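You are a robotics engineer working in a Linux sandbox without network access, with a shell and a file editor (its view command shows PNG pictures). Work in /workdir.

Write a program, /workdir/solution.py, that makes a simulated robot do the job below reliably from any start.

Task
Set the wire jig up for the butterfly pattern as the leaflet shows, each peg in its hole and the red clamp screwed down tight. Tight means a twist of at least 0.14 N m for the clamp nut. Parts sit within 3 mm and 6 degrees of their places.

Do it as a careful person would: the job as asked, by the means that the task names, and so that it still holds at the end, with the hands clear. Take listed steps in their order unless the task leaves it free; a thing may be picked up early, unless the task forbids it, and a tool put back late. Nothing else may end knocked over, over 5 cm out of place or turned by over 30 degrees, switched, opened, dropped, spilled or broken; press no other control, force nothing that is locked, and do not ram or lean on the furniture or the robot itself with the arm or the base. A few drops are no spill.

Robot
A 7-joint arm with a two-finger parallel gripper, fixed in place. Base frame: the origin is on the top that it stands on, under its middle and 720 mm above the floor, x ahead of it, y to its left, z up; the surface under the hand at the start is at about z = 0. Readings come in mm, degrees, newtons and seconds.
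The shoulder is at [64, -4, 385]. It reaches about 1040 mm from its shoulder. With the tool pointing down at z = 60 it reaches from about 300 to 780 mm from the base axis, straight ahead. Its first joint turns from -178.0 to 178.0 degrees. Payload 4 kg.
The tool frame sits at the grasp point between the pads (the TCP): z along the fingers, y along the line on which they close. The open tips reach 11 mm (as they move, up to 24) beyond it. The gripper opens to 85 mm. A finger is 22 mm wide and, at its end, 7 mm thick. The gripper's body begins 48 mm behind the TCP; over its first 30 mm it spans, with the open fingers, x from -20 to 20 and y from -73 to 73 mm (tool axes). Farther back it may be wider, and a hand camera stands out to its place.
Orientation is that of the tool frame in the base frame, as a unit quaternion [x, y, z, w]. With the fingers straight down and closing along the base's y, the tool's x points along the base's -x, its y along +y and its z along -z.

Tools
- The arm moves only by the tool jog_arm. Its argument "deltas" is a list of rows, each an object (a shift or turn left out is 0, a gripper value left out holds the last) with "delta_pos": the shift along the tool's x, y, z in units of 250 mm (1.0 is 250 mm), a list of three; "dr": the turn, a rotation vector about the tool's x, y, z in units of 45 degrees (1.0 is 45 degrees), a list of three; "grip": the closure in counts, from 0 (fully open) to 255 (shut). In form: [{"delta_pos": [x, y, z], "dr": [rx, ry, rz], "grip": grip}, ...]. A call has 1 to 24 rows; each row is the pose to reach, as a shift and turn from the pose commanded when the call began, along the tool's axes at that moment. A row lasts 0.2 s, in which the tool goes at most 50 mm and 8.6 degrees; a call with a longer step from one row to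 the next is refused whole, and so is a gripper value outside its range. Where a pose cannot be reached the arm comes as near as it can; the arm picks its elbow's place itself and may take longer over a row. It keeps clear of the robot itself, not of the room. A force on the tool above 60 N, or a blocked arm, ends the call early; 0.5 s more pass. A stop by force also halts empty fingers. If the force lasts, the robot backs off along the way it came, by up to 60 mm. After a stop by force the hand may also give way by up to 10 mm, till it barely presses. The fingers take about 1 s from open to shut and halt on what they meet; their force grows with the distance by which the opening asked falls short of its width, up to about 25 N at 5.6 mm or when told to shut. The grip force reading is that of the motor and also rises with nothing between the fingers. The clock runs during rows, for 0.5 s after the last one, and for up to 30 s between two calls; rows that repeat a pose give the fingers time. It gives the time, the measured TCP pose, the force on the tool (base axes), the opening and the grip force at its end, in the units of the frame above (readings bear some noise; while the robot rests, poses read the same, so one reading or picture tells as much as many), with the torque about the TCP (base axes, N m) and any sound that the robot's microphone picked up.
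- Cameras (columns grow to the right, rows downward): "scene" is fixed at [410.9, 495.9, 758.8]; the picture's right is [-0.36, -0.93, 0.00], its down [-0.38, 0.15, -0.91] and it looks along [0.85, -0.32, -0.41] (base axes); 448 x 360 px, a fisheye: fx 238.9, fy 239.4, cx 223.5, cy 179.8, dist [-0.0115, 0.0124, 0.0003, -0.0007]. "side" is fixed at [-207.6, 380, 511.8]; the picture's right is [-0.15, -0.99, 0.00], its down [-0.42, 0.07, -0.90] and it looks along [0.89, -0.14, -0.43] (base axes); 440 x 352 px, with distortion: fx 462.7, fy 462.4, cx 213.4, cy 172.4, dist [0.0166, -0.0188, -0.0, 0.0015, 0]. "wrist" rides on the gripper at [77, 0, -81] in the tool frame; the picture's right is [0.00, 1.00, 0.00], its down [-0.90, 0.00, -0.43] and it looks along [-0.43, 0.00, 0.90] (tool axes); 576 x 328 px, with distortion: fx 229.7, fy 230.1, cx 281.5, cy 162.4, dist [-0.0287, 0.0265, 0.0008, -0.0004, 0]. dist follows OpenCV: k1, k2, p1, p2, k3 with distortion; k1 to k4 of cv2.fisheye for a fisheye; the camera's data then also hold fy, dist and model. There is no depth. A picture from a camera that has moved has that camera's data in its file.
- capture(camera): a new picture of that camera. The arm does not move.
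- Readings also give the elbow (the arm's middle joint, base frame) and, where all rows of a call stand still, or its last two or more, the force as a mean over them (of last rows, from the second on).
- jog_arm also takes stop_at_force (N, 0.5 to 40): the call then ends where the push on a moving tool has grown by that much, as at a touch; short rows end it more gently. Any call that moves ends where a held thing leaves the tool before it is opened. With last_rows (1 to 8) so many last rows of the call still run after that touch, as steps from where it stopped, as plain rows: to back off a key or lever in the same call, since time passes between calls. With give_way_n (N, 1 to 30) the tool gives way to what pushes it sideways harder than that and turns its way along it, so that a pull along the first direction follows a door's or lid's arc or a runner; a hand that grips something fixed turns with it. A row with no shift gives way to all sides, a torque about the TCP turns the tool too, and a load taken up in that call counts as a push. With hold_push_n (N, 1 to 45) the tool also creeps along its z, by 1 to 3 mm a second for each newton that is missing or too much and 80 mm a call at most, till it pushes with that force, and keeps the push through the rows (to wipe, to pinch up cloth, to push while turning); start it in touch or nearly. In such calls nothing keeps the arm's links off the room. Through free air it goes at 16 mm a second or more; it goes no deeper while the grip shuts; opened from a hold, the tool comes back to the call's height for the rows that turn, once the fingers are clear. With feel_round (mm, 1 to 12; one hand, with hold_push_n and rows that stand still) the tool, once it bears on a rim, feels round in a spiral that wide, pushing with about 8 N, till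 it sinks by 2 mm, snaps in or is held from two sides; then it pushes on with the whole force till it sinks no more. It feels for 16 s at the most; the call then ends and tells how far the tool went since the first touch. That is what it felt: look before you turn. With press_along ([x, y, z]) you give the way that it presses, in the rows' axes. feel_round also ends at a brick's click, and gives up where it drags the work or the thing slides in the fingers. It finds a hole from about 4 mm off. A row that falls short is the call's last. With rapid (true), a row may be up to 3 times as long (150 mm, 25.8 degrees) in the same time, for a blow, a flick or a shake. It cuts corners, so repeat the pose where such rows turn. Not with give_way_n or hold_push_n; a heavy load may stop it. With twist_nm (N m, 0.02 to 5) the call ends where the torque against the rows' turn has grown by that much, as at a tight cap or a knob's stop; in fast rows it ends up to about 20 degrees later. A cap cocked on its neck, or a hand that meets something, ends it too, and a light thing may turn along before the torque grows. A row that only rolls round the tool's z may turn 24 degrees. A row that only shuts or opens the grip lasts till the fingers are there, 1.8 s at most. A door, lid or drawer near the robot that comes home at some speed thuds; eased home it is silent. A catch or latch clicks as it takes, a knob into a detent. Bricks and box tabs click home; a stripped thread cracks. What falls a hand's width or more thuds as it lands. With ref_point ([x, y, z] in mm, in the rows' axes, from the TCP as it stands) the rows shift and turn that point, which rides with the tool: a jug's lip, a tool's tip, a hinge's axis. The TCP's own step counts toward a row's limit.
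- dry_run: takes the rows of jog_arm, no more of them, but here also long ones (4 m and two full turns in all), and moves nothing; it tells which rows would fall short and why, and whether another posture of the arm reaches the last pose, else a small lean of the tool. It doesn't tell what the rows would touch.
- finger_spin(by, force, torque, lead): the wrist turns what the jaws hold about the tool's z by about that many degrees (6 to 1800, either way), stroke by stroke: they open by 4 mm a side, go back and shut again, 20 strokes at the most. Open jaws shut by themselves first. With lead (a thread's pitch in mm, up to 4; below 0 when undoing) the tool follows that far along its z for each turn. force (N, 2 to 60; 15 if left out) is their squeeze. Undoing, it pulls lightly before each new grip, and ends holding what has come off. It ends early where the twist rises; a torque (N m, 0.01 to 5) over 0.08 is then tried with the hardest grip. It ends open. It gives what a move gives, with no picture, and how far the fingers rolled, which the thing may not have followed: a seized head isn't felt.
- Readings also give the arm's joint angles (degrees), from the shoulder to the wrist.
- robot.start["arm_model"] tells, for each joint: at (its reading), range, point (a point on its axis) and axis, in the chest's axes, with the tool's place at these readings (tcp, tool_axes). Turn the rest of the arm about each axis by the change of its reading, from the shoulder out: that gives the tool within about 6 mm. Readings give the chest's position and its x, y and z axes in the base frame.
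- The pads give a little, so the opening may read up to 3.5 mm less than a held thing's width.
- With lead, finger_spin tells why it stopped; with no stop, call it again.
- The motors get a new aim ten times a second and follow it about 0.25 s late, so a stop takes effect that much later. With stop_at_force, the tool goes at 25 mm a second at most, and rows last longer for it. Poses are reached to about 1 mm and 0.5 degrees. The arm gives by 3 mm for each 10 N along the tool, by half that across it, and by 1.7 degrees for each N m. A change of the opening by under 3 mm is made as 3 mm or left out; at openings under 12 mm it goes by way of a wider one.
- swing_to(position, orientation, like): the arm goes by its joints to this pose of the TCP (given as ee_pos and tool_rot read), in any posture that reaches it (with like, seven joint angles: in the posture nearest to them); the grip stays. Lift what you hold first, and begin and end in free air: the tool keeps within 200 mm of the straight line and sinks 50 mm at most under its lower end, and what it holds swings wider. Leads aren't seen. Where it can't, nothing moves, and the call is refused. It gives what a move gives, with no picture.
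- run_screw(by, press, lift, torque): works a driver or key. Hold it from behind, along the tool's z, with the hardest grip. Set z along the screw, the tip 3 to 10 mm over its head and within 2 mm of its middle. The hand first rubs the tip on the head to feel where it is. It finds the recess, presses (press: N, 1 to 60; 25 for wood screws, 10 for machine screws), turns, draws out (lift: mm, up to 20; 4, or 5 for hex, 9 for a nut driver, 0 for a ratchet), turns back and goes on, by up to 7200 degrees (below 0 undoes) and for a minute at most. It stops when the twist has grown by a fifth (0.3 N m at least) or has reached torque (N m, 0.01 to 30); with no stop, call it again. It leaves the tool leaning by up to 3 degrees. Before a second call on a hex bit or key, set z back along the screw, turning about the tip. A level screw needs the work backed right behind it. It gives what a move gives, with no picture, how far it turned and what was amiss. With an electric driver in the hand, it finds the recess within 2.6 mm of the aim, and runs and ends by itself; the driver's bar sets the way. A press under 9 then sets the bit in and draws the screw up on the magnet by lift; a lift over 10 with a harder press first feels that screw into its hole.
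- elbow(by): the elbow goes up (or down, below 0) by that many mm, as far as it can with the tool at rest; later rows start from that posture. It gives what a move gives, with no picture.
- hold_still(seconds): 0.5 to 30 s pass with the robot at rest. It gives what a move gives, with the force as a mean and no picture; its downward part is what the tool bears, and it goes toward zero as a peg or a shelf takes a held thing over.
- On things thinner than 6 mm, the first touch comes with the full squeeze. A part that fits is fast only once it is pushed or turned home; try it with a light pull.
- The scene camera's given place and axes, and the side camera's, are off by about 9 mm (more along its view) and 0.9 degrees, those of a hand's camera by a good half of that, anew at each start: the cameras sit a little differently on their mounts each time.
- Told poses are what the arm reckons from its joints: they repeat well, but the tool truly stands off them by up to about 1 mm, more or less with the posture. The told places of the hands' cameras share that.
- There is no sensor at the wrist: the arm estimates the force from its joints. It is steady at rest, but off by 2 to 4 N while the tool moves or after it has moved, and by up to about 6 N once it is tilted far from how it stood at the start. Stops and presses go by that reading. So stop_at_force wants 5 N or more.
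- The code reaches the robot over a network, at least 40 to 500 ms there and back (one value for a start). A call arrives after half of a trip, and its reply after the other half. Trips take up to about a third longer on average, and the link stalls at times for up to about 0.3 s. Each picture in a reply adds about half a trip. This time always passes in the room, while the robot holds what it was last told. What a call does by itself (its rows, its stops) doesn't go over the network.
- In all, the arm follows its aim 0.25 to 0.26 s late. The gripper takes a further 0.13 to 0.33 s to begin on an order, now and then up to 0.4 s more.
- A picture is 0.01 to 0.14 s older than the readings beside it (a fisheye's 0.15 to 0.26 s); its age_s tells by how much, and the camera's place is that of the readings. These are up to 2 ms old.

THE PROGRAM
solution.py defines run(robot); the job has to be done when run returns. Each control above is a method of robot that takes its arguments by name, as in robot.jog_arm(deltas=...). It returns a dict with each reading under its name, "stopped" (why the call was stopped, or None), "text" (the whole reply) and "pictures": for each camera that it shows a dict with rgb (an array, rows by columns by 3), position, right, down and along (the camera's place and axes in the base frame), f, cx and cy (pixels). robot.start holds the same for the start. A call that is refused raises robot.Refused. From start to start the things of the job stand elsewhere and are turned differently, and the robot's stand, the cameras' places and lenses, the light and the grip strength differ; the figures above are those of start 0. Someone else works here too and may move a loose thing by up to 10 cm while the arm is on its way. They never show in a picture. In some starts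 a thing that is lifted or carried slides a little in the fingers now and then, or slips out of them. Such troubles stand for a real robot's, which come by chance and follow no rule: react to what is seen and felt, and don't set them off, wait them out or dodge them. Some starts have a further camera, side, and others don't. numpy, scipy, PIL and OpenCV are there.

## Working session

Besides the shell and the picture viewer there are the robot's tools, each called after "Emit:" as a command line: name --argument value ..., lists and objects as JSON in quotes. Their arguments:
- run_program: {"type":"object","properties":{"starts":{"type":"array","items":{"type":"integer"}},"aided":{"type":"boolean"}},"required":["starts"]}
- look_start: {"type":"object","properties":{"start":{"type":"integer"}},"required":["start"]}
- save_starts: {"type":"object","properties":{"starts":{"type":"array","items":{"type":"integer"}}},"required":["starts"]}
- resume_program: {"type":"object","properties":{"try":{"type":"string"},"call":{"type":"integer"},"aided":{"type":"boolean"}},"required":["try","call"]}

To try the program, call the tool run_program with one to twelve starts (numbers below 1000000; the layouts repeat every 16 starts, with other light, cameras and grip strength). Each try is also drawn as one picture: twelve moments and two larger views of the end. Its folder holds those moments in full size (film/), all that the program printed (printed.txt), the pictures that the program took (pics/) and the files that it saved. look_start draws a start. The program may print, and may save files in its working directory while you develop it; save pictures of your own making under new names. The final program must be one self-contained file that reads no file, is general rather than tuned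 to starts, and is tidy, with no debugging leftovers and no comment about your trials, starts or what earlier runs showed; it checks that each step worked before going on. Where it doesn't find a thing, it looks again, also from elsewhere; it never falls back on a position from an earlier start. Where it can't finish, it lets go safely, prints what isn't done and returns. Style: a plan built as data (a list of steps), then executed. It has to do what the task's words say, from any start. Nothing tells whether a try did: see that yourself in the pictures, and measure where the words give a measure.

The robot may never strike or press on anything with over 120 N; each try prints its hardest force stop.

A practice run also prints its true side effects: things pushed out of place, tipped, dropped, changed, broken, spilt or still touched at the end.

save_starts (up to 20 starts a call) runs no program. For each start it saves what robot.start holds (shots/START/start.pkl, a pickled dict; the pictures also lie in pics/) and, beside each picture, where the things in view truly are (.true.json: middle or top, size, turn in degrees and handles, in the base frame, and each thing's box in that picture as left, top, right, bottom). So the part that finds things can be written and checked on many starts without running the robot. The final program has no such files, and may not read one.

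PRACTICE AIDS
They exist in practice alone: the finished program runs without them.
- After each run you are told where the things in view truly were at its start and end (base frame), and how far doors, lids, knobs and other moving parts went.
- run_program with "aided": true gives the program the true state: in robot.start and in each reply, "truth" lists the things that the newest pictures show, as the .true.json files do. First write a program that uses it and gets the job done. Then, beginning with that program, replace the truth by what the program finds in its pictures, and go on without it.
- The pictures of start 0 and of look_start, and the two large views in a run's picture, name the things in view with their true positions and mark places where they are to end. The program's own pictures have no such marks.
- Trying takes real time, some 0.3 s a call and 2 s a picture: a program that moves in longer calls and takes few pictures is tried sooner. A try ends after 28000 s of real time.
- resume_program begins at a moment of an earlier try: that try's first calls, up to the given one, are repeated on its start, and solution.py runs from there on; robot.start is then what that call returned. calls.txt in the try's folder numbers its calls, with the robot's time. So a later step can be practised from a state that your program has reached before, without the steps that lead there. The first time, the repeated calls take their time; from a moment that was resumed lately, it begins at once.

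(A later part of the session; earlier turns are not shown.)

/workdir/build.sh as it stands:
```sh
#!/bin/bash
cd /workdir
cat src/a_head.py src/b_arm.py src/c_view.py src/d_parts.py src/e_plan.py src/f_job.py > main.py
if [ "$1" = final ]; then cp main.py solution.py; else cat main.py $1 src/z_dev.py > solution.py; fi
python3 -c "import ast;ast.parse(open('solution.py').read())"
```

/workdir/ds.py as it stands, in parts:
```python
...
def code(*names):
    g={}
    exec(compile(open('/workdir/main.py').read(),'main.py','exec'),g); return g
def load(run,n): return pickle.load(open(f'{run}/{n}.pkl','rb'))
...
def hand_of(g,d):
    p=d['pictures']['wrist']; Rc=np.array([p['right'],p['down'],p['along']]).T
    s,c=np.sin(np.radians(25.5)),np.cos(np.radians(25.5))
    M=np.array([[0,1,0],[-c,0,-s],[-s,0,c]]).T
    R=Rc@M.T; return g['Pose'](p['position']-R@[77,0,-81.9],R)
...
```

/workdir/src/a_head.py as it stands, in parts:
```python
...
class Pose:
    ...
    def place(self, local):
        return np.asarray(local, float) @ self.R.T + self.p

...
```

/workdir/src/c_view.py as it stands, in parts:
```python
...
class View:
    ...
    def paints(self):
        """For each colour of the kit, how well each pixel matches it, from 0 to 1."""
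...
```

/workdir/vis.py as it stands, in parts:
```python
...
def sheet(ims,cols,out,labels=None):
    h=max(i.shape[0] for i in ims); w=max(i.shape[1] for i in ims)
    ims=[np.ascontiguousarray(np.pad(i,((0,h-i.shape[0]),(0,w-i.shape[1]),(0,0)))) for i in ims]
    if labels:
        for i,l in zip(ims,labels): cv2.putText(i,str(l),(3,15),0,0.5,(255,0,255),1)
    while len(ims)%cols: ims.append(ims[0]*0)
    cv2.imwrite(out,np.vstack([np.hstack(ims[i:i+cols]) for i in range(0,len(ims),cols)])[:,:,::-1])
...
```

```bash
cd /workdir && ./build.sh && ls runs && cat ds.py vis.py && ls start0/pics
```

```text
002_start1
003_start0
004_start0
005_start0
006_start0
007_start0
008_start0
009_start1
009_start13
009_start2
009_start5
010_start19
010_start23
010_start24
010_start26
012_start23
013_start23
014_start23
import glob,pickle,os,sys,re
import numpy as np
np.set_printoptions(suppress=True,linewidth=200,precision=2)
def code(*names):
    g={}
    exec(compile(open('/workdir/main.py').read(),'main.py','exec'),g); return g
def load(run,n): return pickle.load(open(f'{run}/{n}.pkl','rb'))
def names(run): return sorted((os.path.basename(f)[:-4] for f in glob.glob(run+'/*.pkl')),key=lambda n:os.path.getmtime(f'{run}/{n}.pkl'))
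RUNS=sorted(glob.glob('/workdir/runs/009_*')+glob.glob('/workdir/runs/010_*')+glob.glob('/workdir/runs/011_*'))
def hand_of(g,d):
    p=d['pictures']['wrist']; Rc=np.array([p['right'],p['down'],p['along']]).T
    s,c=np.sin(np.radians(25.5)),np.cos(np.radians(25.5))
    M=np.array([[0,1,0],[-c,0,-s],[-s,0,c]]).T
    R=Rc@M.T; return g['Pose'](p['position']-R@[77,0,-81.9],R)
def view(g,run,n,cal=None):
    d=load(run,n); x,w=(cal[run][0],cal[run][2]) if cal else (np.zeros(6),np.ones(3))
    v=g['View'](d['pictures']['wrist'],hand_of(g,d).place([[11,sg*d['state']['grip_width']/2,np.interp(d['state']['grip_width'],[0,30,55,85],[24,23.5,20,11])] for sg in (1,-1)]),x,w); v.truth=d.get('truth',[]); v.raw=d['pictures']['wrist']['rgb']; return v
def crop(g,v,k,poses,half=(36,40),z=4,edges=False):
    import cv2
    c=np.round(v.pixels(poses[0].p)).astype(int); x0,y0=c[0]-half[0],c[1]-half[1]
    src=v.rgb if not edges else np.repeat(np.hypot(v.edges[...,:1],v.edges[...,1:])*255,3,2)
    im=cv2.getRectSubPix(src.astype('f4'),(2*half[0]+1,2*half[1]+1),(float(c[0]),float(c[1])))
    if not edges: im=im*220/np.percentile(im,99)
    im=np.clip(cv2.resize(im,None,fx=z,fy=z,interpolation=cv2.INTER_CUBIC),0,255).astype('u1').copy()
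    for p,col in zip(poses,[(0,255,0),(255,0,255)]):
        eye=p.local(v.camera.p)[None]
        for o in (g['body_outline'],)+((g['shank_outline'],) if k.shank and p.R[2,2]<0.9 else ()):
            for pts,st,seen in o(k,eye):
                for q in v.pixels(p.place(pts[0][seen[0]])): cv2.circle(im,(int((q[0]-x0+.5)*z),int((q[1]-y0+.5)*z)),1,col,-1)
    return im
import pickle,cv2,numpy as np,sys,glob
def load(run,n):
    r=glob.glob(f'runs/*{run}')[0] if not run.startswith('runs') else run
    return pickle.load(open(f'{r}/{n}.pkl','rb'))
def sheet(ims,cols,out,labels=None):
    h=max(i.shape[0] for i in ims); w=max(i.shape[1] for i in ims)
    ims=[np.ascontiguousarray(np.pad(i,((0,h-i.shape[0]),(0,w-i.shape[1]),(0,0)))) for i in ims]
    if labels:
        for i,l in zip(ims,labels): cv2.putText(i,str(l),(3,15),0,0.5,(255,0,255),1)
    while len(ims)%cols: ims.append(ims[0]*0)
    cv2.imwrite(out,np.vstack([np.hstack(ims[i:i+cols]) for i in range(0,len(ims),cols)])[:,:,::-1])
if __name__=='__main__':
    run,cols,k=sys.argv[1],int(sys.argv[2]),float(sys.argv[3]); crop=eval(sys.argv[4]); names=sys.argv[5:]
    ims=[]
    for n in names:
        im=list(load(run,n)['pictures'].values())[0]['rgb']
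        if crop: im=im[crop[1]:crop[3],crop[0]:crop[2]]
        ims.append(cv2.resize(im,None,fx=k,fy=k,interpolation=cv2.INTER_CUBIC))
    sheet(ims,cols,'view/v.png',names)
000_scene.json
000_scene.png
000_side.json
000_side.png
000_wrist.json
000_wrist.png
```

View /workdir/start0/pics/000_scene.png

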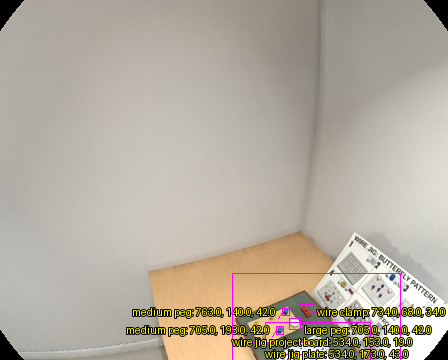

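Emit:
run_program --starts '[1,2]'

```text
start 1: the program ran to its end; ended at 774 s after 321 calls; force stops 0; side effects: none; picture: runs/015_start1/film.png
truly, at the start (base frame, mm): large peg middle [655.0, 140.0, 42.0], turned -180.0 degrees; large peg middle [255.0, 140.0, 42.0], turned -180.0 degrees; medium peg middle [713.0, 140.0, 42.0], turned -180.0 degrees; medium peg middle [313.0, 140.0, 42.0], turned -180.0 degrees; medium peg middle [655.0, 198.0, 42.0], turned -180.0 degrees; medium peg middle [255.0, 198.0, 42.0], turned -180.0 degrees; small peg middle [713.0, 198.0, 42.0], turned 180.0 degrees; small peg middle [313.0, 198.0, 42.0], turned 180.0 degrees; small peg middle [655.0, 256.0, 42.0], turned 180.0 degrees; small peg middle [255.0, 256.0, 42.0], turned 180.0 degrees; small peg middle [713.0, 256.0, 42.0], turned 180.0 degrees; small peg middle [313.0, 256.0, 42.0], turned 180.0 degrees; wire clamp middle [684.0, 68.0, 34.0], turned 180.0 degrees; clamp nut middle [284.0, 68.0, 34.0], turned 180.0 degrees; wire jig leaflet middle [495.0, -117.0, 133.0], turned 179.0 degrees; wire jig plate middle [484.0, 173.0, 43.0], turned 180.0 degrees
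truly, at the end (base frame, mm): large peg middle [544.0, 127.0, 44.0], turned 179.0 degrees; large peg middle [424.0, 128.0, 44.0], turned 166.0 degrees; medium peg middle [524.0, 208.0, 44.0], turned -164.0 degrees; medium peg middle [484.0, 148.0, 44.0], turned 167.0 degrees; medium peg middle [484.0, 188.0, 44.0], turned -165.0 degrees; medium peg middle [445.0, 208.0, 44.0], turned 165.0 degrees; small peg middle [404.0, 168.0, 44.0], turned -165.0 degrees; small peg middle [463.0, 108.0, 44.0], turned 150.0 degrees; small peg middle [524.0, 168.0, 44.0], turned 167.0 degrees; small peg middle [503.0, 108.0, 44.0], turned 134.0 degrees; small peg middle [564.0, 167.0, 44.0], turned 180.0 degrees; small peg middle [444.0, 168.0, 44.0], turned 165.0 degrees; wire clamp middle [484.0, 239.0, 45.0], turned 180.0 degrees; clamp nut middle [484.0, 239.0, 56.0], turned 179.0 degrees; wire jig plate middle [484.0, 172.0, 43.0], turned 180.0 degrees; wire jig project board middle [484.0, 153.0, 19.0], turned 180.0 degrees
[374s c218] The small peg did not come up in the hand.
[774s c321] The butterfly pattern is set up and the clamp is tight.
felt 2

start 2: the program ran to its end; ended at 611 s after 259 calls; force stops 0; side effects: none; picture: runs/015_start2/film.png
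truly, at the start (base frame, mm): large peg middle [655.0, 190.0, 42.0], turned -180.0 degrees; large peg middle [255.0, 190.0, 42.0], turned -180.0 degrees; medium peg middle [713.0, 190.0, 42.0], turned -180.0 degrees; medium peg middle [313.0, 190.0, 42.0], turned -180.0 degrees; medium peg middle [655.0, 248.0, 42.0], turned -180.0 degrees; medium peg middle [255.0, 248.0, 42.0], turned -180.0 degrees; small peg middle [713.0, 248.0, 42.0], turned 180.0 degrees; small peg middle [313.0, 248.0, 42.0], turned 180.0 degrees; small peg middle [655.0, 306.0, 42.0], turned 180.0 degrees; small peg middle [255.0, 306.0, 42.0], turned 180.0 degrees; small peg middle [713.0, 306.0, 42.0], turned 180.0 degrees; small peg middle [313.0, 306.0, 42.0], turned 180.0 degrees; wire clamp middle [684.0, 118.0, 34.0], turned 180.0 degrees; clamp nut middle [284.0, 118.0, 34.0], turned 180.0 degrees; wire jig leaflet middle [484.0, -69.0, 133.0], turned 180.0 degrees; wire jig project board middle [484.0, 203.0, 19.0], turned 180.0 degrees
truly, at the end (base frame, mm): large peg middle [544.0, 179.0, 44.0], turned -180.0 degrees; large peg middle [424.0, 179.0, 44.0], turned 165.0 degrees; medium peg middle [524.0, 259.0, 44.0], turned -165.0 degrees; medium peg middle [484.0, 199.0, 44.0], turned -179.0 degrees; medium peg middle [484.0, 239.0, 44.0], turned -180.0 degrees; medium peg middle [444.0, 260.0, 44.0], turned 164.0 degrees; small peg middle [444.0, 219.0, 44.0], turned -165.0 degrees; small peg middle [504.0, 160.0, 44.0], turned 150.0 degrees; small peg middle [524.0, 219.0, 44.0], turned 180.0 degrees; small peg middle [464.0, 160.0, 44.0], turned 135.0 degrees; small peg middle [564.0, 219.0, 44.0], turned -180.0 degrees; small peg middle [404.0, 220.0, 44.0],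 turned 165.0 degrees; wire clamp middle [485.0, 291.0, 45.0], turned -180.0 degrees; clamp nut middle [484.0, 290.0, 56.0], turned 166.0 degrees; wire jig plate middle [484.0, 223.0, 43.0], turned 180.0 degrees; wire jig project board middle [484.0, 203.0, 19.0], turned 180.0 degrees
[611s c259] The butterfly pattern is set up and the clamp is tight.
felt 0
```

View /workdir/runs/015_start1/film.png

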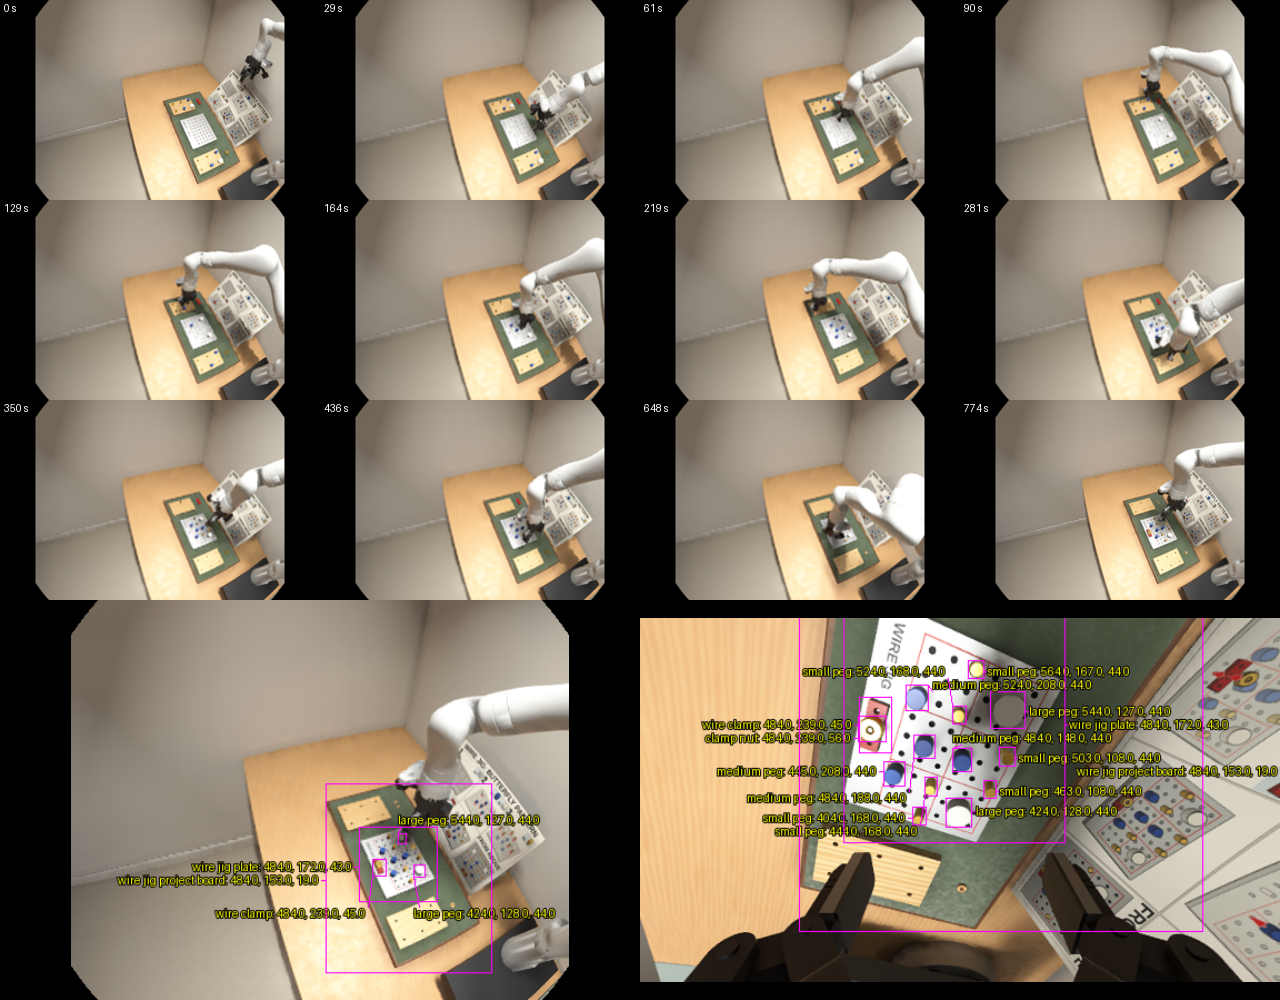

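```bash
cd /workdir; ls runs/015_start1 | head -20; du -sh runs/015_start1; cut -c1-220 runs/015_start1/log.txt | sed -n 1,110p
```

```text
calls.txt
film
film.png
log.txt
pics
printed.txt
solution.py
v004.pkl
v006.pkl
v008.pkl
v010.pkl
v012.pkl
v014.pkl
v016.pkl
v018.pkl
v020.pkl
v022.pkl
v024.pkl
v026.pkl
v032.pkl
88M	runs/015_start1
. c1 t1.3 jog_arm 1 [] [535.3, -95.2, 352.3] F[0.0, 0.0, 0.0] w85.1 g0.0 j[18, 31, 48, 84, -24, 76, -148]  
. c2 t6.9 jog_arm 24 [] [480.0, 180.5, 340.2] F[-0.2, -1.6, -1.8] w85.1 g0.1 j[30, 17, 5, 99, 3, 54, -27]  
. c3 t7.8 jog_arm 1 [] [480.1, 180.2, 340.0] F[-0.3, -1.6, -1.9] w85.1 g0.0 j[30, 17, 5, 99, 3, 54, -27]  
. c4 capture
. c5 t10.1 jog_arm 6 [] [452.3, 153.2, 185.2] F[0.9, 1.9, -0.1] w85.1 g0.0 j[26, 28, 3, 119, 4, 23, -21]  
. c6 capture
. c7 t13.7 jog_arm 12 [] [476.2, 146.5, 148.3] F[-0.4, 1.1, -0.7] w85.1 g0.0 j[5, 41, -22, 106, 23, 38, 40]  
. c8 capture
. c9 t17.2 jog_arm 12 [] [533.9, 155.0, 170.7] F[0.3, 0.6, 0.1] w85.1 g0.0 j[14, 54, -4, 70, -1, 76, -12]  
. c10 capture
. c11 t21.2 jog_arm 14 [] [473.4, 166.2, 152.8] F[1.2, 1.0, 0.5] w85.1 g0.0 j[35, 39, 20, 106, -21, 38, -87]  
. c12 capture
. c13 t23.5 jog_arm 6 [] [461.5, 213.6, 159.9] F[-0.7, 1.7, -1.9] w85.1 g0.0 j[61, 45, 32, 100, -4, 45, -101]  
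. c14 capture
. c15 t28.9 jog_arm 20 [] [461.4, 122.9, 159.9] F[-0.3, 1.9, -0.4] w85.1 g0.1 j[-24, 41, -40, 122, 28, 16, 34]  
. c16 capture
> calibrate t29 c16 [[V6, P[477.2, 156.3, 31.6]h0.1], [V8, P[485.0, 151.8, 33.1]h0.1], [V10, P[473.5, 156.5, 36.4]h0.2], [V12, P[479.8, 168.3, 33.1]h0.2], [V16, P[484.6, 154.3, 31.2]h0.0]]
< calibrate (0.0) [[-1.42, -3.96, -10.36, 0.05, -0.44, 0.11], P[483.6, 160.4, 40.7]h-0.1, 0.42]
> survey t29 c16 
  > find_plate_again t29 c16 
    . c17 t31.7 jog_arm 8 [] [457.2, 145.5, 195.2] F[1.0, 0.7, -2.3] w85.1 g0.2 j[10, 28, -13, 118, 14, 25, -12]  
    . c18 capture
    > track_plate t32 c18  V18
    < track_plate (0.0) P[483.1, 160.5, 40.7]h-0.1
  < find_plate_again (0.1) None
  . c19 t34.1 jog_arm 7 [] [289.2, 159.6, 215.9] F[0.8, 3.0, 0.6] w85.1 g0.0 j[17, 17, -21, 132, 11, 33, -11]  
  . c20 capture
  . c21 t36.6 jog_arm 7 [] [460.8, 147.5, 214.2] F[-1.3, -0.7, -0.1] w85.1 g0.0 j[10, 26, -13, 116, 12, 29, -11]  
  . c22 capture
  . c23 t39.1 jog_arm 7 [] [658.5, 149.5, 214.7] F[-0.6, 1.4, -1.4] w85.1 g0.0 j[8, 45, -12, 77, 12, 49, -8]  
  . c24 capture
  > find_board t39 c24 [V20, V22, V24] P[483.1, 160.5, 40.7]h-0.1
  < find_board (0.0) [P[483.1, 154.5, 24.7]h-0.1, [288.0, 142.0]]
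  > search t39 c24  [V20, V22, V24] [large peg, medium peg, small peg, clamp, clamp nut] [483.1, 154.52, 24.7] 388.00
  < search (5.6) [<medium peg [712.7, 141.7, 48.7] ax[0.0, 0.0, 1.0] s0.94>, <clamp [683.4, 69.4, 33.7] ax[0.0, 0.0, 1.0] s0.82>, <medium peg [254.7, 199.3, 48.7] ax[0.0, 0.0, 1.0] s0.78>, <clamp nut [283.5, 69.9, 34.7] 
< survey (5.8) None
> fit t39 c24  fit the large peg at (60, -30)
  > next_part t39 c24  large peg 0
  < next_part (0.0) [<large peg [654.2, 141.7, 48.7] ax[0.0, 0.0, 1.0] s0.65>, []]
  > to_seat t39 c24  <large peg [654.2, 141.7, 48.7] ax[0.0, 0.0, 1.0] s0.65> P[543.0, 130.4, 50.7]h-0.1
  < to_seat (0.1) [0.27, G(P[654.2, 141.7, 65.0]h15.0 lean0 span28 open42 held[0.0, 0.0, 16.3] c0), P[543.0, 130.4, 67.0]h14.9]
  > take t39 c24  <large peg [654.2, 141.7, 48.7] ax[0.0, 0.0, 1.0] s0.65> G(P[654.2, 141.7, 65.0]h15.0 lean0 span28 open42 held[0.0, 0.0, 16.3] c0)
    . c25 t47.1 jog_arm 5 [] [654.4, 141.2, 109.4] F[0.7, 1.6, 0.2] w42.0 g0.1 j[8, 59, -11, 68, 11, 54, -6]  
    . c26 capture
    > spot_near t47 c26 [V26] large peg P[654.2, 141.7, 48.7]h0.0 10
    < spot_near (0.0) <large peg [654.4, 141.3, 48.7] ax[0.0, 0.0, 1.0] s0.63>
    > lower t47 c26  P[654.4, 141.3, 65.0]h15.0
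      . c27 t51.0 jog_arm 14 ['stop_at_force'] [654.6, 141.6, 64.8] F[-0.2, 0.7, 1.6] w42.0 g0.0 j[8, 63, -10, 68, 12, 50, -6]  
    < lower (0.0) -0.19
    . c28 t53.1 jog_arm 1 [] [654.8, 141.3, 65.2] F[0.5, 0.6, 0.4] w27.9 g30.4 j[8, 63, -10, 68, 12, 50, -5]  
    . c29 t54.2 jog_arm 2 [] [654.4, 141.7, 81.9] F[0.0, 0.6, -2.0] w27.9 g30.9 j[8, 62, -10, 68, 12, 52, -5]  
    . c30 t55.1 jog_arm 1 [] [653.9, 141.4, 112.4] F[1.3, 2.1, -0.9] w27.9 g31.4 j[8, 59, -11, 68, 11, 55, -5]  
  < take (0.1) True
  > insert t55 c30  fit the large peg at (60, -30) P[543.0, 130.4, 67.0]h14.9
    > aim t55 c30  fit the large peg at (60, -30) [0.0, 0.0, 16.28] arr
      . c31 t56.8 jog_arm 5 [] [543.0, 130.6, 112.1] F[0.7, 1.0, -1.6] w27.9 g30.3 j[9, 48, -10, 95, 12, 38, -9]  
      . c32 capture
      > track_plate t57 c32  V32
      < track_plate (0.0) P[483.7, 160.5, 41.2]h-0.2
    < aim (0.0) P[543.6, 130.3, 67.5]h14.8
    > lower t57 c32  P[543.6, 130.3, 67.5]h14.8
      . c33 t61.0 jog_arm 15 ['stop_at_force'] [543.9, 129.9, 67.1] F[0.1, 0.7, 1.3] w27.9 g30.3 j[9, 53, -9, 95, 14, 33, -12] stopped in row 15: the force on the tool changed by as much as was ask 
    < lower (0.0) -0.37
  < insert (0.0) None
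  . c34 t62.5 jog_arm 1 [] [543.9, 129.9, 67.1] F[0.3, 0.9, 0.8] w38.5 g0.0 j[9, 53, -9, 95, 14, 33, -12]  
  . c35 t63.5 jog_arm 1 [] [543.5, 129.4, 96.1] F[1.0, -0.4, -0.6] w38.5 g0.0 j[9, 50, -10, 95, 13, 36, -12]  
  > check t64 c35  fit the large peg at (60, -30)
    . c36 t65.1 jog_arm 4 [] [536.9, 125.2, 132.3] F[-0.8, 2.1, -1.4] w84.7 g0.1 j[12, 53, -5, 78, 5, 64, -3]  
    . c37 capture
    > track_plate t65 c37  V37
    < track_plate (0.0) P[483.7, 160.6, 40.9]h-0.2
    > sits t65 c37  fit the large peg at (60, -30) [V37] False
      > spot_near t65 c37 [V37] large peg P[543.6, 130.3, 50.7]h-0.2 4.50 False
      < spot_near (0.0) <large peg [543.4, 130.5, 50.7] ax[0.0, 0.0, 1.0] s0.46>
    < sits (0.0) True
  < check (0.1) True
< fit (0.4) None
## Done: fit the large peg at (60, -30).
> fit t65 c37  fit the large peg at (-60, -30)
  > next_part t65 c37  large peg 0
  < next_part (0.0) [<large peg [254.5, 141.4, 48.7] ax[0.0, 0.0, 1.0] s0.50>, []]
  > to_seat t65 c37  <large peg [254.5, 141.4, 48.7] ax[0.0, 0.0, 1.0] s0.50> P[423.6, 130.8, 50.7]h-0.2
  < to_seat (0.1) [17.63, G(P[258.4, 143.6, 66.6]h30.0 lean-16 span28 open42 held[0.6, 0.0, 18.5] c12), P[427.9, 132.0, 68.6]h14.8]
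  > take t65 c37  <large peg [254.5, 141.4, 48.7] ax[0.0, 0.0, 1.0] s0.50> G(P[258.4, 143.6, 66.6]h30.0 lean-16 span28 open42 held[0.6, 0.0, 18.5] c12)
    . c38 t68.2 jog_arm 9 [] [258.7, 143.3, 111.9] F[2.6, 1.6, -0.2] w42.5 g0.0 j[28, 39, -8, 129, 8, 29, -13]  
    . c39 capture
    > spot_near t68 c39 [V39] large peg P[254.5, 141.4, 48.7]h0.0 10
    < spot_near (0.0) <large peg [255.1, 141.5, 48.7] ax[0.0, 0.0, 1.0] s0.52>
    > lower t68 c39  P[259.0, 143.7, 66.6]h30.0
      . c40 t72.1 jog_arm 14 ['stop_at_force'] [258.7, 143.9, 66.1] F[-0.1, 0.5, 1.2] w42.5 g0.1 j[29, 46, -6, 129, 9, 21, -14]  
    < lower (0.0) -0.52
    . c41 t74.1 jog_arm 1 [] [258.8, 143.6, 66.2] F[1.5, -0.1, 1.0] w27.5 g30.6 j[29, 46, -6, 129, 9, 21, -14]  
    . c42 t75.3 jog_arm 2 [] [258.6, 143.6, 82.6] F[0.3, 1.4, -3.0] w27.5 g31.4 j[28, 44, -7, 129, 9, 24, -13]  
    . c43 t76.2 jog_arm 1 [] [259.0, 143.5, 113.5] F[-0.6, 2.4, -4.5] w27.5 g30.9 j[27, 38, -9, 129, 8, 29, -12]  
  < take (0.1) True
  > insert t76 c43  fit the large peg at (-60, -30) P[427.9, 132.0, 68.6]h14.8
    > aim t76 c43  fit the large peg at (-60, -30) [0.62, 0.0, 18.46] arr
      . c44 t78.3 jog_arm 7 [] [427.9, 131.6, 113.3] F[-1.1, 1.3, -1.5] w27.5 g30.6 j[15, 47, -6, 101, 4, 49, -7]  
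      . c45 capture
      > track_plate t78 c45  V45
      < track_plate (0.0) P[483.7, 160.3, 40.5]h-0.2
    < aim (0.0) P[427.9, 131.6, 68.2]h14.8
    > lower t78 c45  P[427.9, 131.6, 68.2]h14.8
      . c46 t82.5 jog_arm 15 ['stop_at_force'] [428.7, 131.3, 68.3] F[-0.3, 1.8, 0.9] w27.5 g30.9 j[15, 52, -5, 100, 4, 44, -8] stopped in row 15: the force on the tool changed by as much as was ask 
    < lower (0.0) 0.05
  < insert (0.1) None
  . c47 t83.9 jog_arm 1 [] [428.6, 131.3, 68.2] F[-1.3, 2.1, 0.3] w38.5 g0.1 j[15, 52, -5, 100, 4, 44, -8]  
  . c48 t84.8 jog_arm 1 [] [428.2, 130.9, 98.0] F[3.1, 1.7, -0.7] w38.5 g0.1 j[15, 48, -6, 101, 4, 47, -8]  
  > check t85 c48  fit the large peg at (-60, -30)
    . c49 t86.7 jog_arm 3 [] [416.6, 124.7, 131.9] F[1.1, 0.5, -0.9] w85.1 g0.1 j[15, 43, -6, 104, 6, 48, -5]  
```

```bash
cd /workdir && grep -n "did not come" runs/015_start1/log.txt; awk '/c209 /{f=1} f' runs/015_start1/log.txt | cut -c1-210 | sed -n 1,95p
```

```text
615:  ## The small peg did not come up in the hand.
      . c209 t357.6 jog_arm 8 [] [659.3, 163.8, 214.8] F[-0.4, 2.4, -2.7] w85.1 g0.1 j[28, 48, 17, 72, -6, 55, -44]  
      . c210 capture
      > search t358 c210  [V206, V208, V210] [small peg, clamp, clamp nut] [483.1, 154.52, 24.7] 388.00
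      < search (1.3) [<clamp [683.4, 69.4, 33.7] ax[0.0, 0.0, 1.0] s0.84>, <clamp nut [282.7, 68.4, 30.7] ax[0.0, 0.0, 1.0] s0.77>, <small peg [436.8, 170.7, 46.7] ax[0.99, -0.16, 0.0] s0.45>, <small peg [713.1
    < survey (1.4) None
    > examine t358 c210  small peg [436.83, 170.72, 46.7]
      . c211 t361.8 jog_arm 9 [] [424.4, 182.5, 139.2] F[0.7, 2.2, -1.5] w85.1 g0.1 j[30, 37, 11, 113, -21, 33, -55]  
      . c212 capture
      . c213 t367.1 jog_arm 21 [] [444.1, 155.3, 138.2] F[-0.4, 1.9, 0.2] w85.1 g0.2 j[11, 40, -21, 110, 31, 37, 46]  
      . c214 capture
      . c215 t370.6 jog_arm 12 [] [423.0, 160.1, 139.2] F[1.7, 1.6, -1.1] w85.1 g0.0 j[20, 38, -5, 110, 6, 37, -5]  
      . c216 capture
      > track_plate t371 c216  V216
      < track_plate (0.0) P[483.6, 158.5, 40.5]h-0.5
      > search t371 c216  [V212, V214, V216] [small peg, clamp nut] [436.83, 170.72, 46.7] 130
      < search (0.4) [<small peg [300.3, 75.9, 48.7] ax[0.0, 0.0, 1.0] s0.41>]
    < examine (0.5) [<small peg [300.3, 75.9, 48.7] ax[0.0, 0.0, 1.0] s0.41>, [V212, V214, V216]]
  < next_part (2.0) [<small peg [300.3, 75.9, 48.7] ax[0.0, 0.0, 1.0] s0.41>, [V212, V214, V216]]
  > to_seat t371 c216  <small peg [300.3, 75.9, 48.7] ax[0.0, 0.0, 1.0] s0.41> P[403.6, 169.2, 50.7]h-0.5
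  < to_seat (0.1) [16.86, G(P[304.9, 77.1, 67.3]h15.0 lean-16 span12 open26 held[0.6, 0.0, 19.2] c12), P[407.7, 171.5, 69.3]h29.5]
  > take t371 c216  <small peg [300.3, 75.9, 48.7] ax[0.0, 0.0, 1.0] s0.41> G(P[304.9, 77.1, 67.3]h15.0 lean-16 span12 open26 held[0.6, 0.0, 19.2] c12)
    . c217 t373.6 jog_arm 6 [] [305.1, 77.3, 113.3] F[2.2, 0.8, -2.5] w26.4 g0.0 j[14, 39, -4, 126, 3, 31, -5]  
    . c218 capture
    > spot_near t374 c218 [V218] small peg P[300.3, 75.9, 48.7]h0.0 10
    < spot_near (0.0) <small peg [298.8, 71.1, 48.7] ax[0.0, 0.0, 1.0] s0.45>
  < take (0.0) False
  ## The small peg did not come up in the hand.
  > set_down t374 c218 
    . c219 t375.3 jog_arm 1 [] [305.2, 77.4, 113.1] F[2.2, 0.8, -2.5] w36.3 g0.1 j[14, 39, -4, 126, 3, 31, -5]  
    . c220 t376.2 jog_arm 1 [] [304.8, 76.7, 137.7] F[1.5, 2.3, -3.2] w36.3 g0.1 j[13, 35, -4, 126, 3, 35, -5]  
  < set_down (0.0) None
  > next_part t376 c220  small peg 3
    > examine t376 c220  small peg [300.62, 76.16, 40.7]
      . c221 t379.4 jog_arm 12 [] [302.5, 66.6, 133.8] F[1.5, 3.6, -1.1] w84.7 g0.1 j[-7, 34, -3, 134, -32, 27, -23]  
      . c222 capture
      . c223 t384.8 jog_arm 22 [] [304.6, 76.4, 133.7] F[-1.2, 1.5, -0.9] w84.7 g0.2 j[32, 32, -1, 136, 36, 23, 24]  
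      . c224 capture
      . c225 t388.3 jog_arm 12 [] [294.0, 69.1, 134.5] F[-0.1, 2.7, 0.9] w84.7 g0.0 j[16, 32, -1, 134, 1, 25, 0]  
      . c226 capture
      > track_plate t388 c226  V226
      < track_plate (0.1) None
      > search t388 c226  [V222, V224, V226] [small peg, clamp nut] [300.62, 76.16, 40.7] 130
      < search (1.1) [<clamp nut [283.7, 69.5, 34.7] ax[0.0, 0.0, 1.0] s0.77>]
    < examine (1.2) [None, [V222, V224, V226]]
  < next_part (1.2) [None, [V222, V224, V226]]
  > next_part t388 c226  small peg 4
    > survey t388 c226 
      > find_plate_again t388 c226 
        . c227 t391.9 jog_arm 7 [] [457.5, 144.5, 194.3] F[0.0, 1.2, 0.1] w84.7 g0.0 j[19, 27, -2, 118, 2, 24, -1]  
        . c228 capture
        > track_plate t392 c228  V228
        < track_plate (0.0) P[483.3, 158.9, 40.7]h-0.5
      < find_plate_again (0.1) None
      . c229 t395.3 jog_arm 11 [] [288.5, 158.8, 216.5] F[1.6, 1.3, -0.9] w84.7 g0.0 j[17, 17, -21, 132, 11, 33, 33]  
      . c230 capture
      . c231 t397.8 jog_arm 7 [] [475.4, 127.3, 215.2] F[2.0, 0.8, -2.8] w84.7 g0.1 j[-4, 30, -21, 111, 3, 35, 48]  
      . c232 capture
      . c233 t400.3 jog_arm 7 [] [672.9, 129.1, 214.4] F[0.0, 0.1, -3.1] w84.7 g0.1 j[0, 49, -16, 69, 5, 56, 46]  
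      . c234 capture
      > search t400 c234  [V230, V232, V234] [small peg, clamp, clamp nut] [483.1, 154.52, 24.7] 388.00
      < search (2.4) [<clamp [683.5, 69.0, 33.7] ax[0.0, 0.0, 1.0] s0.80>, <clamp nut [282.8, 66.9, 30.7] ax[0.0, 0.0, 1.0] s0.77>]
    < survey (2.6) None
  < next_part (2.6) [None, []]
  > next_part t400 c234  small peg 5
    > survey t400 c234 
      > find_plate_again t400 c234 
        . c235 t405.5 jog_arm 8 [] [457.0, 144.6, 194.8] F[0.9, 1.0, 0.0] w84.7 g0.2 j[21, 27, 1, 119, -1, 24, 2]  
        . c236 capture
        > track_plate t406 c236  V236
        < track_plate (0.0) P[483.7, 158.7, 40.6]h-0.5
      < find_plate_again (0.1) None
      . c237 t408.0 jog_arm 7 [] [286.5, 149.3, 216.4] F[2.4, 1.1, -1.6] w84.7 g0.0 j[43, 14, 11, 134, -5, 32, -38]  
      . c238 capture
      . c239 t410.5 jog_arm 7 [] [458.1, 161.8, 214.5] F[-2.3, 0.3, -1.6] w84.7 g0.1 j[42, 28, 19, 113, -2, 34, -48]  
      . c240 capture
      . c241 t413.2 jog_arm 8 [] [659.3, 163.6, 215.5] F[-0.6, 0.7, -1.7] w84.7 g0.0 j[28, 48, 18, 72, -7, 55, -44]  
      . c242 capture
      > search t413 c242  [V238, V240, V242] [small peg, clamp, clamp nut] [483.1, 154.52, 24.7] 388.00
      < search (1.3) [<clamp [683.3, 69.6, 33.7] ax[0.0, 0.0, 1.0] s0.85>, <clamp nut [282.6, 68.2, 30.7] ax[0.0, 0.0, 1.0] s0.76>, <small peg [712.4, 199.3, 48.7] ax[0.0, 0.0, 1.0] s0.46>, <small peg [437.7, 1
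    < survey (1.5) None
  < next_part (1.5) [<small peg [712.4, 199.3, 48.7] ax[0.0, 0.0, 1.0] s0.46>, []]
  > to_seat t413 c242  <small peg [712.4, 199.3, 48.7] ax[0.0, 0.0, 1.0] s0.46> P[403.8, 169.4, 50.7]h-0.5
  < to_seat (0.1) [4.79, G(P[713.5, 199.6, 65.9]h15.0 lean-4 span12 open26 held[0.0, -0.0, 17.2] c3), P[404.8, 170.0, 67.9]h29.5]
  > take t413 c242  <small peg [712.4, 199.3, 48.7] ax[0.0, 0.0, 1.0] s0.46> G(P[713.5, 199.6, 65.9]h15.0 lean-4 span12 open26 held[0.0, -0.0, 17.2] c3)
    . c243 t417.7 jog_arm 9 [] [714.0, 199.4, 111.6] F[0.8, 1.5, -1.4] w26.8 g0.1 j[17, 73, 3, 33, -3, 78, 0]  
    . c244 capture
    > spot_near t418 c244 [V244] small peg P[712.4, 199.3, 48.7]h0.0 10
    < spot_near (0.0) <small peg [712.4, 199.1, 48.7] ax[0.0, 0.0, 1.0] s0.67>
    > lower t418 c244  P[713.5, 199.4, 65.9]h15.0
      . c245 t421.6 jog_arm 14 ['stop_at_force'] [714.2, 199.6, 65.6] F[0.9, 0.6, 0.5] w26.8 g0.0 j[18, 77, 3, 34, -3, 74, -1]  
    < lower (0.0) -0.30
    . c246 t423.1 jog_arm 1 [] [714.2, 199.6, 65.9] F[0.9, 0.7, 0.6] w12.1 g30.6 j[18, 76, 3, 34, -3, 74, -1]  
    . c247 t424.3 jog_arm 2 [] [714.2, 199.6, 82.3] F[-0.4, 2.0, -4.1] w12.1 g30.5 j[18, 75, 3, 34, -3, 75, -1]  
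    . c248 t425.2 jog_arm 1 [] [713.6, 199.5, 112.1] F[2.1, 2.3, -1.1] w12.1 g31.2 j[18, 73, 3, 33, -3, 78, -1]  
  < take (0.1) True
```

```bash
cd /workdir && awk '/^> tighten/{f=1} f' runs/015_start1/log.txt | cut -c1-230 | grep -v "> spot_near\|> shank\|> track\|> sits" | sed -n 1,80p; df -h /workdir
```

```text
> tighten t506 c293  tighten the clamp nut at (0, 81)
  . c294 t508.2 jog_arm 1 [] [478.4, 232.7, 143.9] F[2.2, 2.8, -1.7] w34.1 g0.1 j[32, 50, 6, 82, -5, 63, 4]  
  > aim t508 c294  tighten the clamp nut at (0, 81) [0.0, 0.0, 20.68] arr
    . c295 t509.8 jog_arm 4 [] [484.7, 240.3, 117.2] F[0.3, 0.8, -1.0] w34.1 g0.1 j[32, 46, 5, 98, -6, 37, 5]  
    . c296 capture
    < track_plate (0.0) P[483.3, 159.0, 40.6]h-0.5
  < aim (0.0) P[484.1, 240.0, 77.3]h29.5
  > lower t510 c296  P[484.1, 240.0, 83.3]h29.5
    . c297 t513.1 jog_arm 11 ['stop_at_force'] [483.7, 239.2, 83.7] F[0.4, 1.2, 1.0] w34.1 g0.0 j[32, 49, 4, 99, -6, 32, 5]  
  < lower (0.0) 0.39
  > spin t513 c297  1080 0.17
    . c298 t576.1 finger_spin 0 ['by', 'force', 'torque', 'lead'] [484.4, 238.8, 81.4] F[0.2, 0.0, -1.4] w32.8 g0.1 j[56, 57, 45, 100, -55, 48, -164]  {'fingers rolled': 930.0}
  < spin (0.0) [930.00, False]
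  > spin t576 c298  1080 0.17
    . c299 t648.2 finger_spin 0 ['by', 'force', 'torque', 'lead'] [484.4, 238.8, 78.8] F[1.4, 1.6, -2.3] w32.8 g0.1 j[56, 57, 44, 100, -55, 46, -165]  {'fingers rolled': 900.0}
  < spin (0.0) [900.00, False]
  > spin t648 c299  1050.00 0.17
    . c300 t687.4 finger_spin 0 ['by', 'force', 'torque', 'lead'] [484.3, 238.9, 78.5] F[1.8, 0.9, -1.7] w32.8 g0.0 j[46, 52, 27, 100, -38, 36, -102] the twist at the wrist rose to the torque asked for {'fingers rolled': 322.0}
  < spin (0.0) [322.00, True]
  > spin t687 c300  30 0.22
    . c301 t699.9 finger_spin 0 ['by', 'force', 'torque', 'lead'] [484.4, 239.0, 78.5] F[0.6, 1.7, -2.1] w32.8 g0.0 j[51, 54, 34, 101, -46, 39, -125]  {'fingers rolled': 30.0}
  < spin (0.0) [30.00, False]
  > spin t700 c301  30 0.17
    . c302 t705.8 finger_spin 0 ['by', 'force', 'torque', 'lead'] [484.6, 239.0, 78.6] F[1.4, 0.3, -2.0] w33.7 g0.2 j[54, 56, 41, 100, -52, 44, -150]  {'fingers rolled': 30.0}
  < spin (0.0) [30.00, False]
  > spin t706 c302  728.00 0.17
    . c303 t727.1 finger_spin 0 ['by', 'force', 'torque', 'lead'] [484.5, 238.9, 78.5] F[-0.7, 2.2, -1.7] w32.8 g0.2 j[28, 50, -1, 99, 1, 30, -19] the twist at the wrist rose to the torque asked for {'fingers rolled': 2.0}
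  < spin (0.0) [2.00, True]
  > spin t727 c303  30 0.22
    . c304 t733.6 finger_spin 0 ['by', 'force', 'torque', 'lead'] [484.7, 238.8, 78.4] F[1.9, 1.8, -0.5] w32.3 g0.0 j[33, 50, 6, 99, -10, 31, -39]  {'fingers rolled': 30.0}
  < spin (0.0) [30.00, False]
  > spin t734 c304  30 0.17
    . c305 t745.8 finger_spin 0 ['by', 'force', 'torque', 'lead'] [485.0, 238.8, 78.3] F[2.4, 1.3, 1.2] w32.3 g0.0 j[33, 50, 6, 99, -10, 31, -40] the twist at the wrist rose to the torque asked for {'fingers rolled': 0.0}
  < spin (0.0) [0.00, True]
  . c306 t746.7 swing_to 0 ['position', 'orientation', 'like'] [485.0, 238.8, 78.3] F[2.3, 1.3, 1.1] w32.3 g0.1 j[33, 50, 6, 99, -10, 31, -40]  
  . c307 t748.1 jog_arm 1 [] [485.0, 238.8, 78.3] F[2.4, 1.3, 1.1] w35.6 g0.1 j[33, 50, 6, 99, -10, 31, -40]  
  . c308 t749.0 jog_arm 1 [] [485.4, 238.2, 104.1] F[1.8, 1.0, -3.6] w35.6 g0.0 j[33, 47, 7, 99, -10, 34, -40]  
  > check t749 c308  tighten the clamp nut at (0, 81)
    . c309 t751.0 jog_arm 6 [] [469.8, 248.9, 149.4] F[0.1, 1.7, -2.4] w85.1 g0.0 j[35, 42, 12, 98, -19, 44, -58]  
    . c310 capture
    . c311 t756.3 jog_arm 21 [] [492.4, 225.3, 148.7] F[0.1, 2.2, -1.0] w85.1 g0.0 j[17, 45, -21, 95, 28, 46, 52]  
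    . c312 capture
    . c313 t759.8 jog_arm 12 [] [471.1, 227.9, 148.7] F[1.0, 3.6, -1.7] w85.1 g0.0 j[26, 44, -5, 95, 5, 47, -4]  
    . c314 capture
    < track_plate (0.0) P[483.3, 158.6, 40.2]h-0.5
    < track_plate (0.0) P[483.1, 159.0, 40.4]h-0.6
    < track_plate (0.0) P[483.2, 159.1, 40.7]h-0.5
      < spot_near (0.1) <clamp nut [484.2, 240.0, 55.8] ax[0.0, 0.0, 1.0] s0.64>
    < sits (0.1) True
  < check (0.3) True
< tighten (0.5) None
## Done: tighten the clamp nut at (0, 81).
. c315 t763.6 jog_arm 13 [] [480.4, 156.9, 169.8] F[1.4, 3.1, -1.7] w85.1 g0.0 j[26, 38, 14, 104, -19, 43, -55]  
. c316 capture
. c317 t769.1 jog_arm 21 [] [487.6, 159.4, 169.7] F[-0.8, 1.5, -1.3] w85.1 g0.1 j[10, 40, -20, 101, 25, 46, 51]  
. c318 capture
. c319 t772.6 jog_arm 12 [] [484.2, 154.3, 169.8] F[1.2, 2.9, -0.5] w85.1 g0.1 j[17, 39, -4, 98, 3, 47, -2]  
. c320 capture
< track_plate (0.0) P[483.5, 159.1, 40.4]h-0.5
  < spot_near (0.1) <large peg [543.4, 128.4, 49.2] ax[0.0, 0.0, 1.0] s0.41>
  < shank_likeness (0.0) 0.02
< sits (0.1) True
  < spot_near (0.0) <large peg [422.5, 129.6, 49.6] ax[0.0, 0.0, 1.0] s0.42>
  < shank_likeness (0.0) -0.00
< sits (0.0) True
  < spot_near (0.0) <medium peg [524.0, 209.1, 50.1] ax[0.0, 0.0, 1.0] s0.72>
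  < shank_likeness (0.0) -0.04
< sits (0.0) True
  < spot_near (0.0) <medium peg [483.8, 189.3, 50.1] ax[0.0, 0.0, 1.0] s0.70>
  < shank_likeness (0.0) -0.02
< sits (0.0) True
  < spot_near (0.0) <medium peg [483.1, 149.3, 49.9] ax[0.0, 0.0, 1.0] s0.69>
  < shank_likeness (0.0) 0.06
< sits (0.0) True
  < spot_near (0.0) <medium peg [443.9, 209.8, 50.3] ax[0.0, 0.0, 1.0] s0.70>
  < shank_likeness (0.0) -0.07
< sits (0.0) True
  < spot_near (0.0) <small peg [563.8, 168.3, 50.3] ax[0.0, 0.0, 1.0] s0.70>
  < shank_likeness (0.0) -0.01
< sits (0.0) True
Filesystem      Size  Used Avail Use% Mounted on
/dev/vda        252G  2.1G   80G   3% /
```

```bash
cd /workdir && grep -h "sound\|heard" runs/015_*/log.txt | head; grep -h "< search" runs/015_start1/log.txt | head -3 | tr '>' '\n' | cut -c1-100; grep -h "< search" runs/015_start2/log.txt | head -3 | tr '>' '\n' | cut -c1-100; cat >> ds.py <<'E'
def rview(g,run,n):
    """A view from a run of the real program, with its calibration, plate and board."""
    d=load(run,n if isinstance(n,str) else f'v{n:03d}'); x,w=d['cal']; gw=d['state']['grip_width']
    v=g['View'](d['pictures']['wrist'],hand_of(g,d).place([[11,sg*gw/2,g['finger_reach'](gw)] for sg in (1,-1)]),x,w)
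    v.truth=d.get('truth',[]); v.raw=d['pictures']['wrist']['rgb']; v.d=d
    v.plate=d['plate'] and g['Pose'](*d['plate']); v.board=d['board'] and (g['Pose'](*d['board'][:2]),d['board'][2]); return v
def R(tag): return glob.glob(f'/workdir/runs/{tag}')[0]
E
cat > t12.py <<'E'
from ds import *; from vis import sheet; import cv2
g=code(); ims=[]
for n in map(int,sys.argv[3:]):
    v=rview(g,R(sys.argv[1]),n); ims+=[v.raw,np.repeat((v.paints[sys.argv[2]]*255).astype('u1')[...,None],3,2)]
sheet(ims,2,'view/v.png')
E
python3 t12.py 015_start1 brass 20 22 24
```

```text
  < search (5.6) [<medium peg [712.7, 141.7, 48.7] ax[0.0, 0.0, 1.0] s0.94
, <clamp [683.4, 69.4, 33.7] ax[0.0, 0.0, 1.0] s0.82
, <medium peg [254.7, 199.3, 48.7] ax[0.0, 0.0, 1.0] s0.78
, <clamp nut [283.5, 69.9, 34.7] ax[0.0, 0.0, 1.0] s0.77
, <medium peg [312.1, 141.5, 48.7] ax[0.0, 0.0, 1.0] s0.75
, <medium peg [654.6, 199.8, 48.7] ax[0.0, 0.0, 1.0] s0.70
, <large peg [654.2, 141.7, 48.7] ax[0.0, 0.0, 1.0] s0.65
, <large peg [254.5, 141.4, 48.7] ax[0.0, 0.0, 1.0] s0.50
, <small peg [254.1, 256.7, 48.7] ax[0.0, 0.0, 1.0] s0.46
, <small peg [655.2, 257.7, 48.7] ax[0.0, 0.0, 1.0] s0.45
, <small peg [713.4, 257.2, 48.7] ax[0.0, 0.0, 1.0] s0.42
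, <large peg [320.6, 262.2, 52.7] ax[0.05, -1.0, 0.0] s0.39
, <large peg [324.1, 230.2, 52.7] ax[1.0, -0.02, 0.0] s0.35
, <large peg [290.3, 261.0, 52.7] ax[1.0, 0.01, 0.0] s0.34
, <large peg [647.6, 221.7, 38.7] ax[1.0, 0.07, 0.0] s0.27
]
      < search (2.0) [<clamp [682.7, 68.0, 29.7] ax[0.0, 0.0, 1.0] s0.81
, <clamp nut [283.9, 69.9, 34.7] ax[0.0, 0.0, 1.0] s0.78
]
      < search (2.8) [<clamp [683.4, 69.0, 33.7] ax[0.0, 0.0, 1.0] s0.81
, <clamp nut [283.0, 66.8, 30.7] ax[0.0, 0.0, 1.0] s0.77
, <small peg [312.2, 200.0, 48.7] ax[0.0, 0.0, 1.0] s0.54
, <small peg [312.2, 258.0, 48.7] ax[0.0, 0.0, 1.0] s0.46
]
  < search (5.4) [<medium peg [712.3, 189.4, 48.2] ax[0.0, 0.0, 1.0] s0.92
, <clamp [683.0, 117.2, 33.2] ax[0.0, 0.0, 1.0] s0.84
, <medium peg [654.2, 247.7, 48.2] ax[0.0, 0.0, 1.0] s0.84
, <medium peg [254.1, 248.1, 48.2] ax[0.0, 0.0, 1.0] s0.83
, <medium peg [312.0, 189.7, 48.2] ax[0.0, 0.0, 1.0] s0.80
, <clamp nut [283.2, 118.0, 34.2] ax[0.0, 0.0, 1.0] s0.78
, <large peg [653.7, 189.8, 48.2] ax[0.0, 0.0, 1.0] s0.72
, <large peg [253.6, 189.9, 48.2] ax[0.0, 0.0, 1.0] s0.60
, <small peg [712.3, 305.5, 48.2] ax[0.0, 0.0, 1.0] s0.51
, <small peg [654.3, 305.4, 48.2] ax[0.0, 0.0, 1.0] s0.48
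, <small peg [311.3, 247.8, 48.2] ax[0.0, 0.0, 1.0] s0.48
, <small peg [254.0, 305.7, 48.2] ax[0.0, 0.0, 1.0] s0.48
]
      < search (2.1) [<clamp [682.9, 117.1, 33.2] ax[0.0, 0.0, 1.0] s0.84
, <clamp nut [283.3, 118.2, 34.2] ax[0.0, 0.0, 1.0] s0.78
]
      < search (2.7) [<clamp [683.4, 117.1, 33.2] ax[0.0, 0.0, 1.0] s0.81
, <clamp nut [283.4, 116.5, 30.2] ax[0.0, 0.0, 1.0] s0.76
, <small peg [311.6, 305.5, 48.2] ax[0.0, 0.0, 1.0] s0.56
, <small peg [711.6, 247.6, 48.2] ax[0.0, 0.0, 1.0] s0.46
]
```

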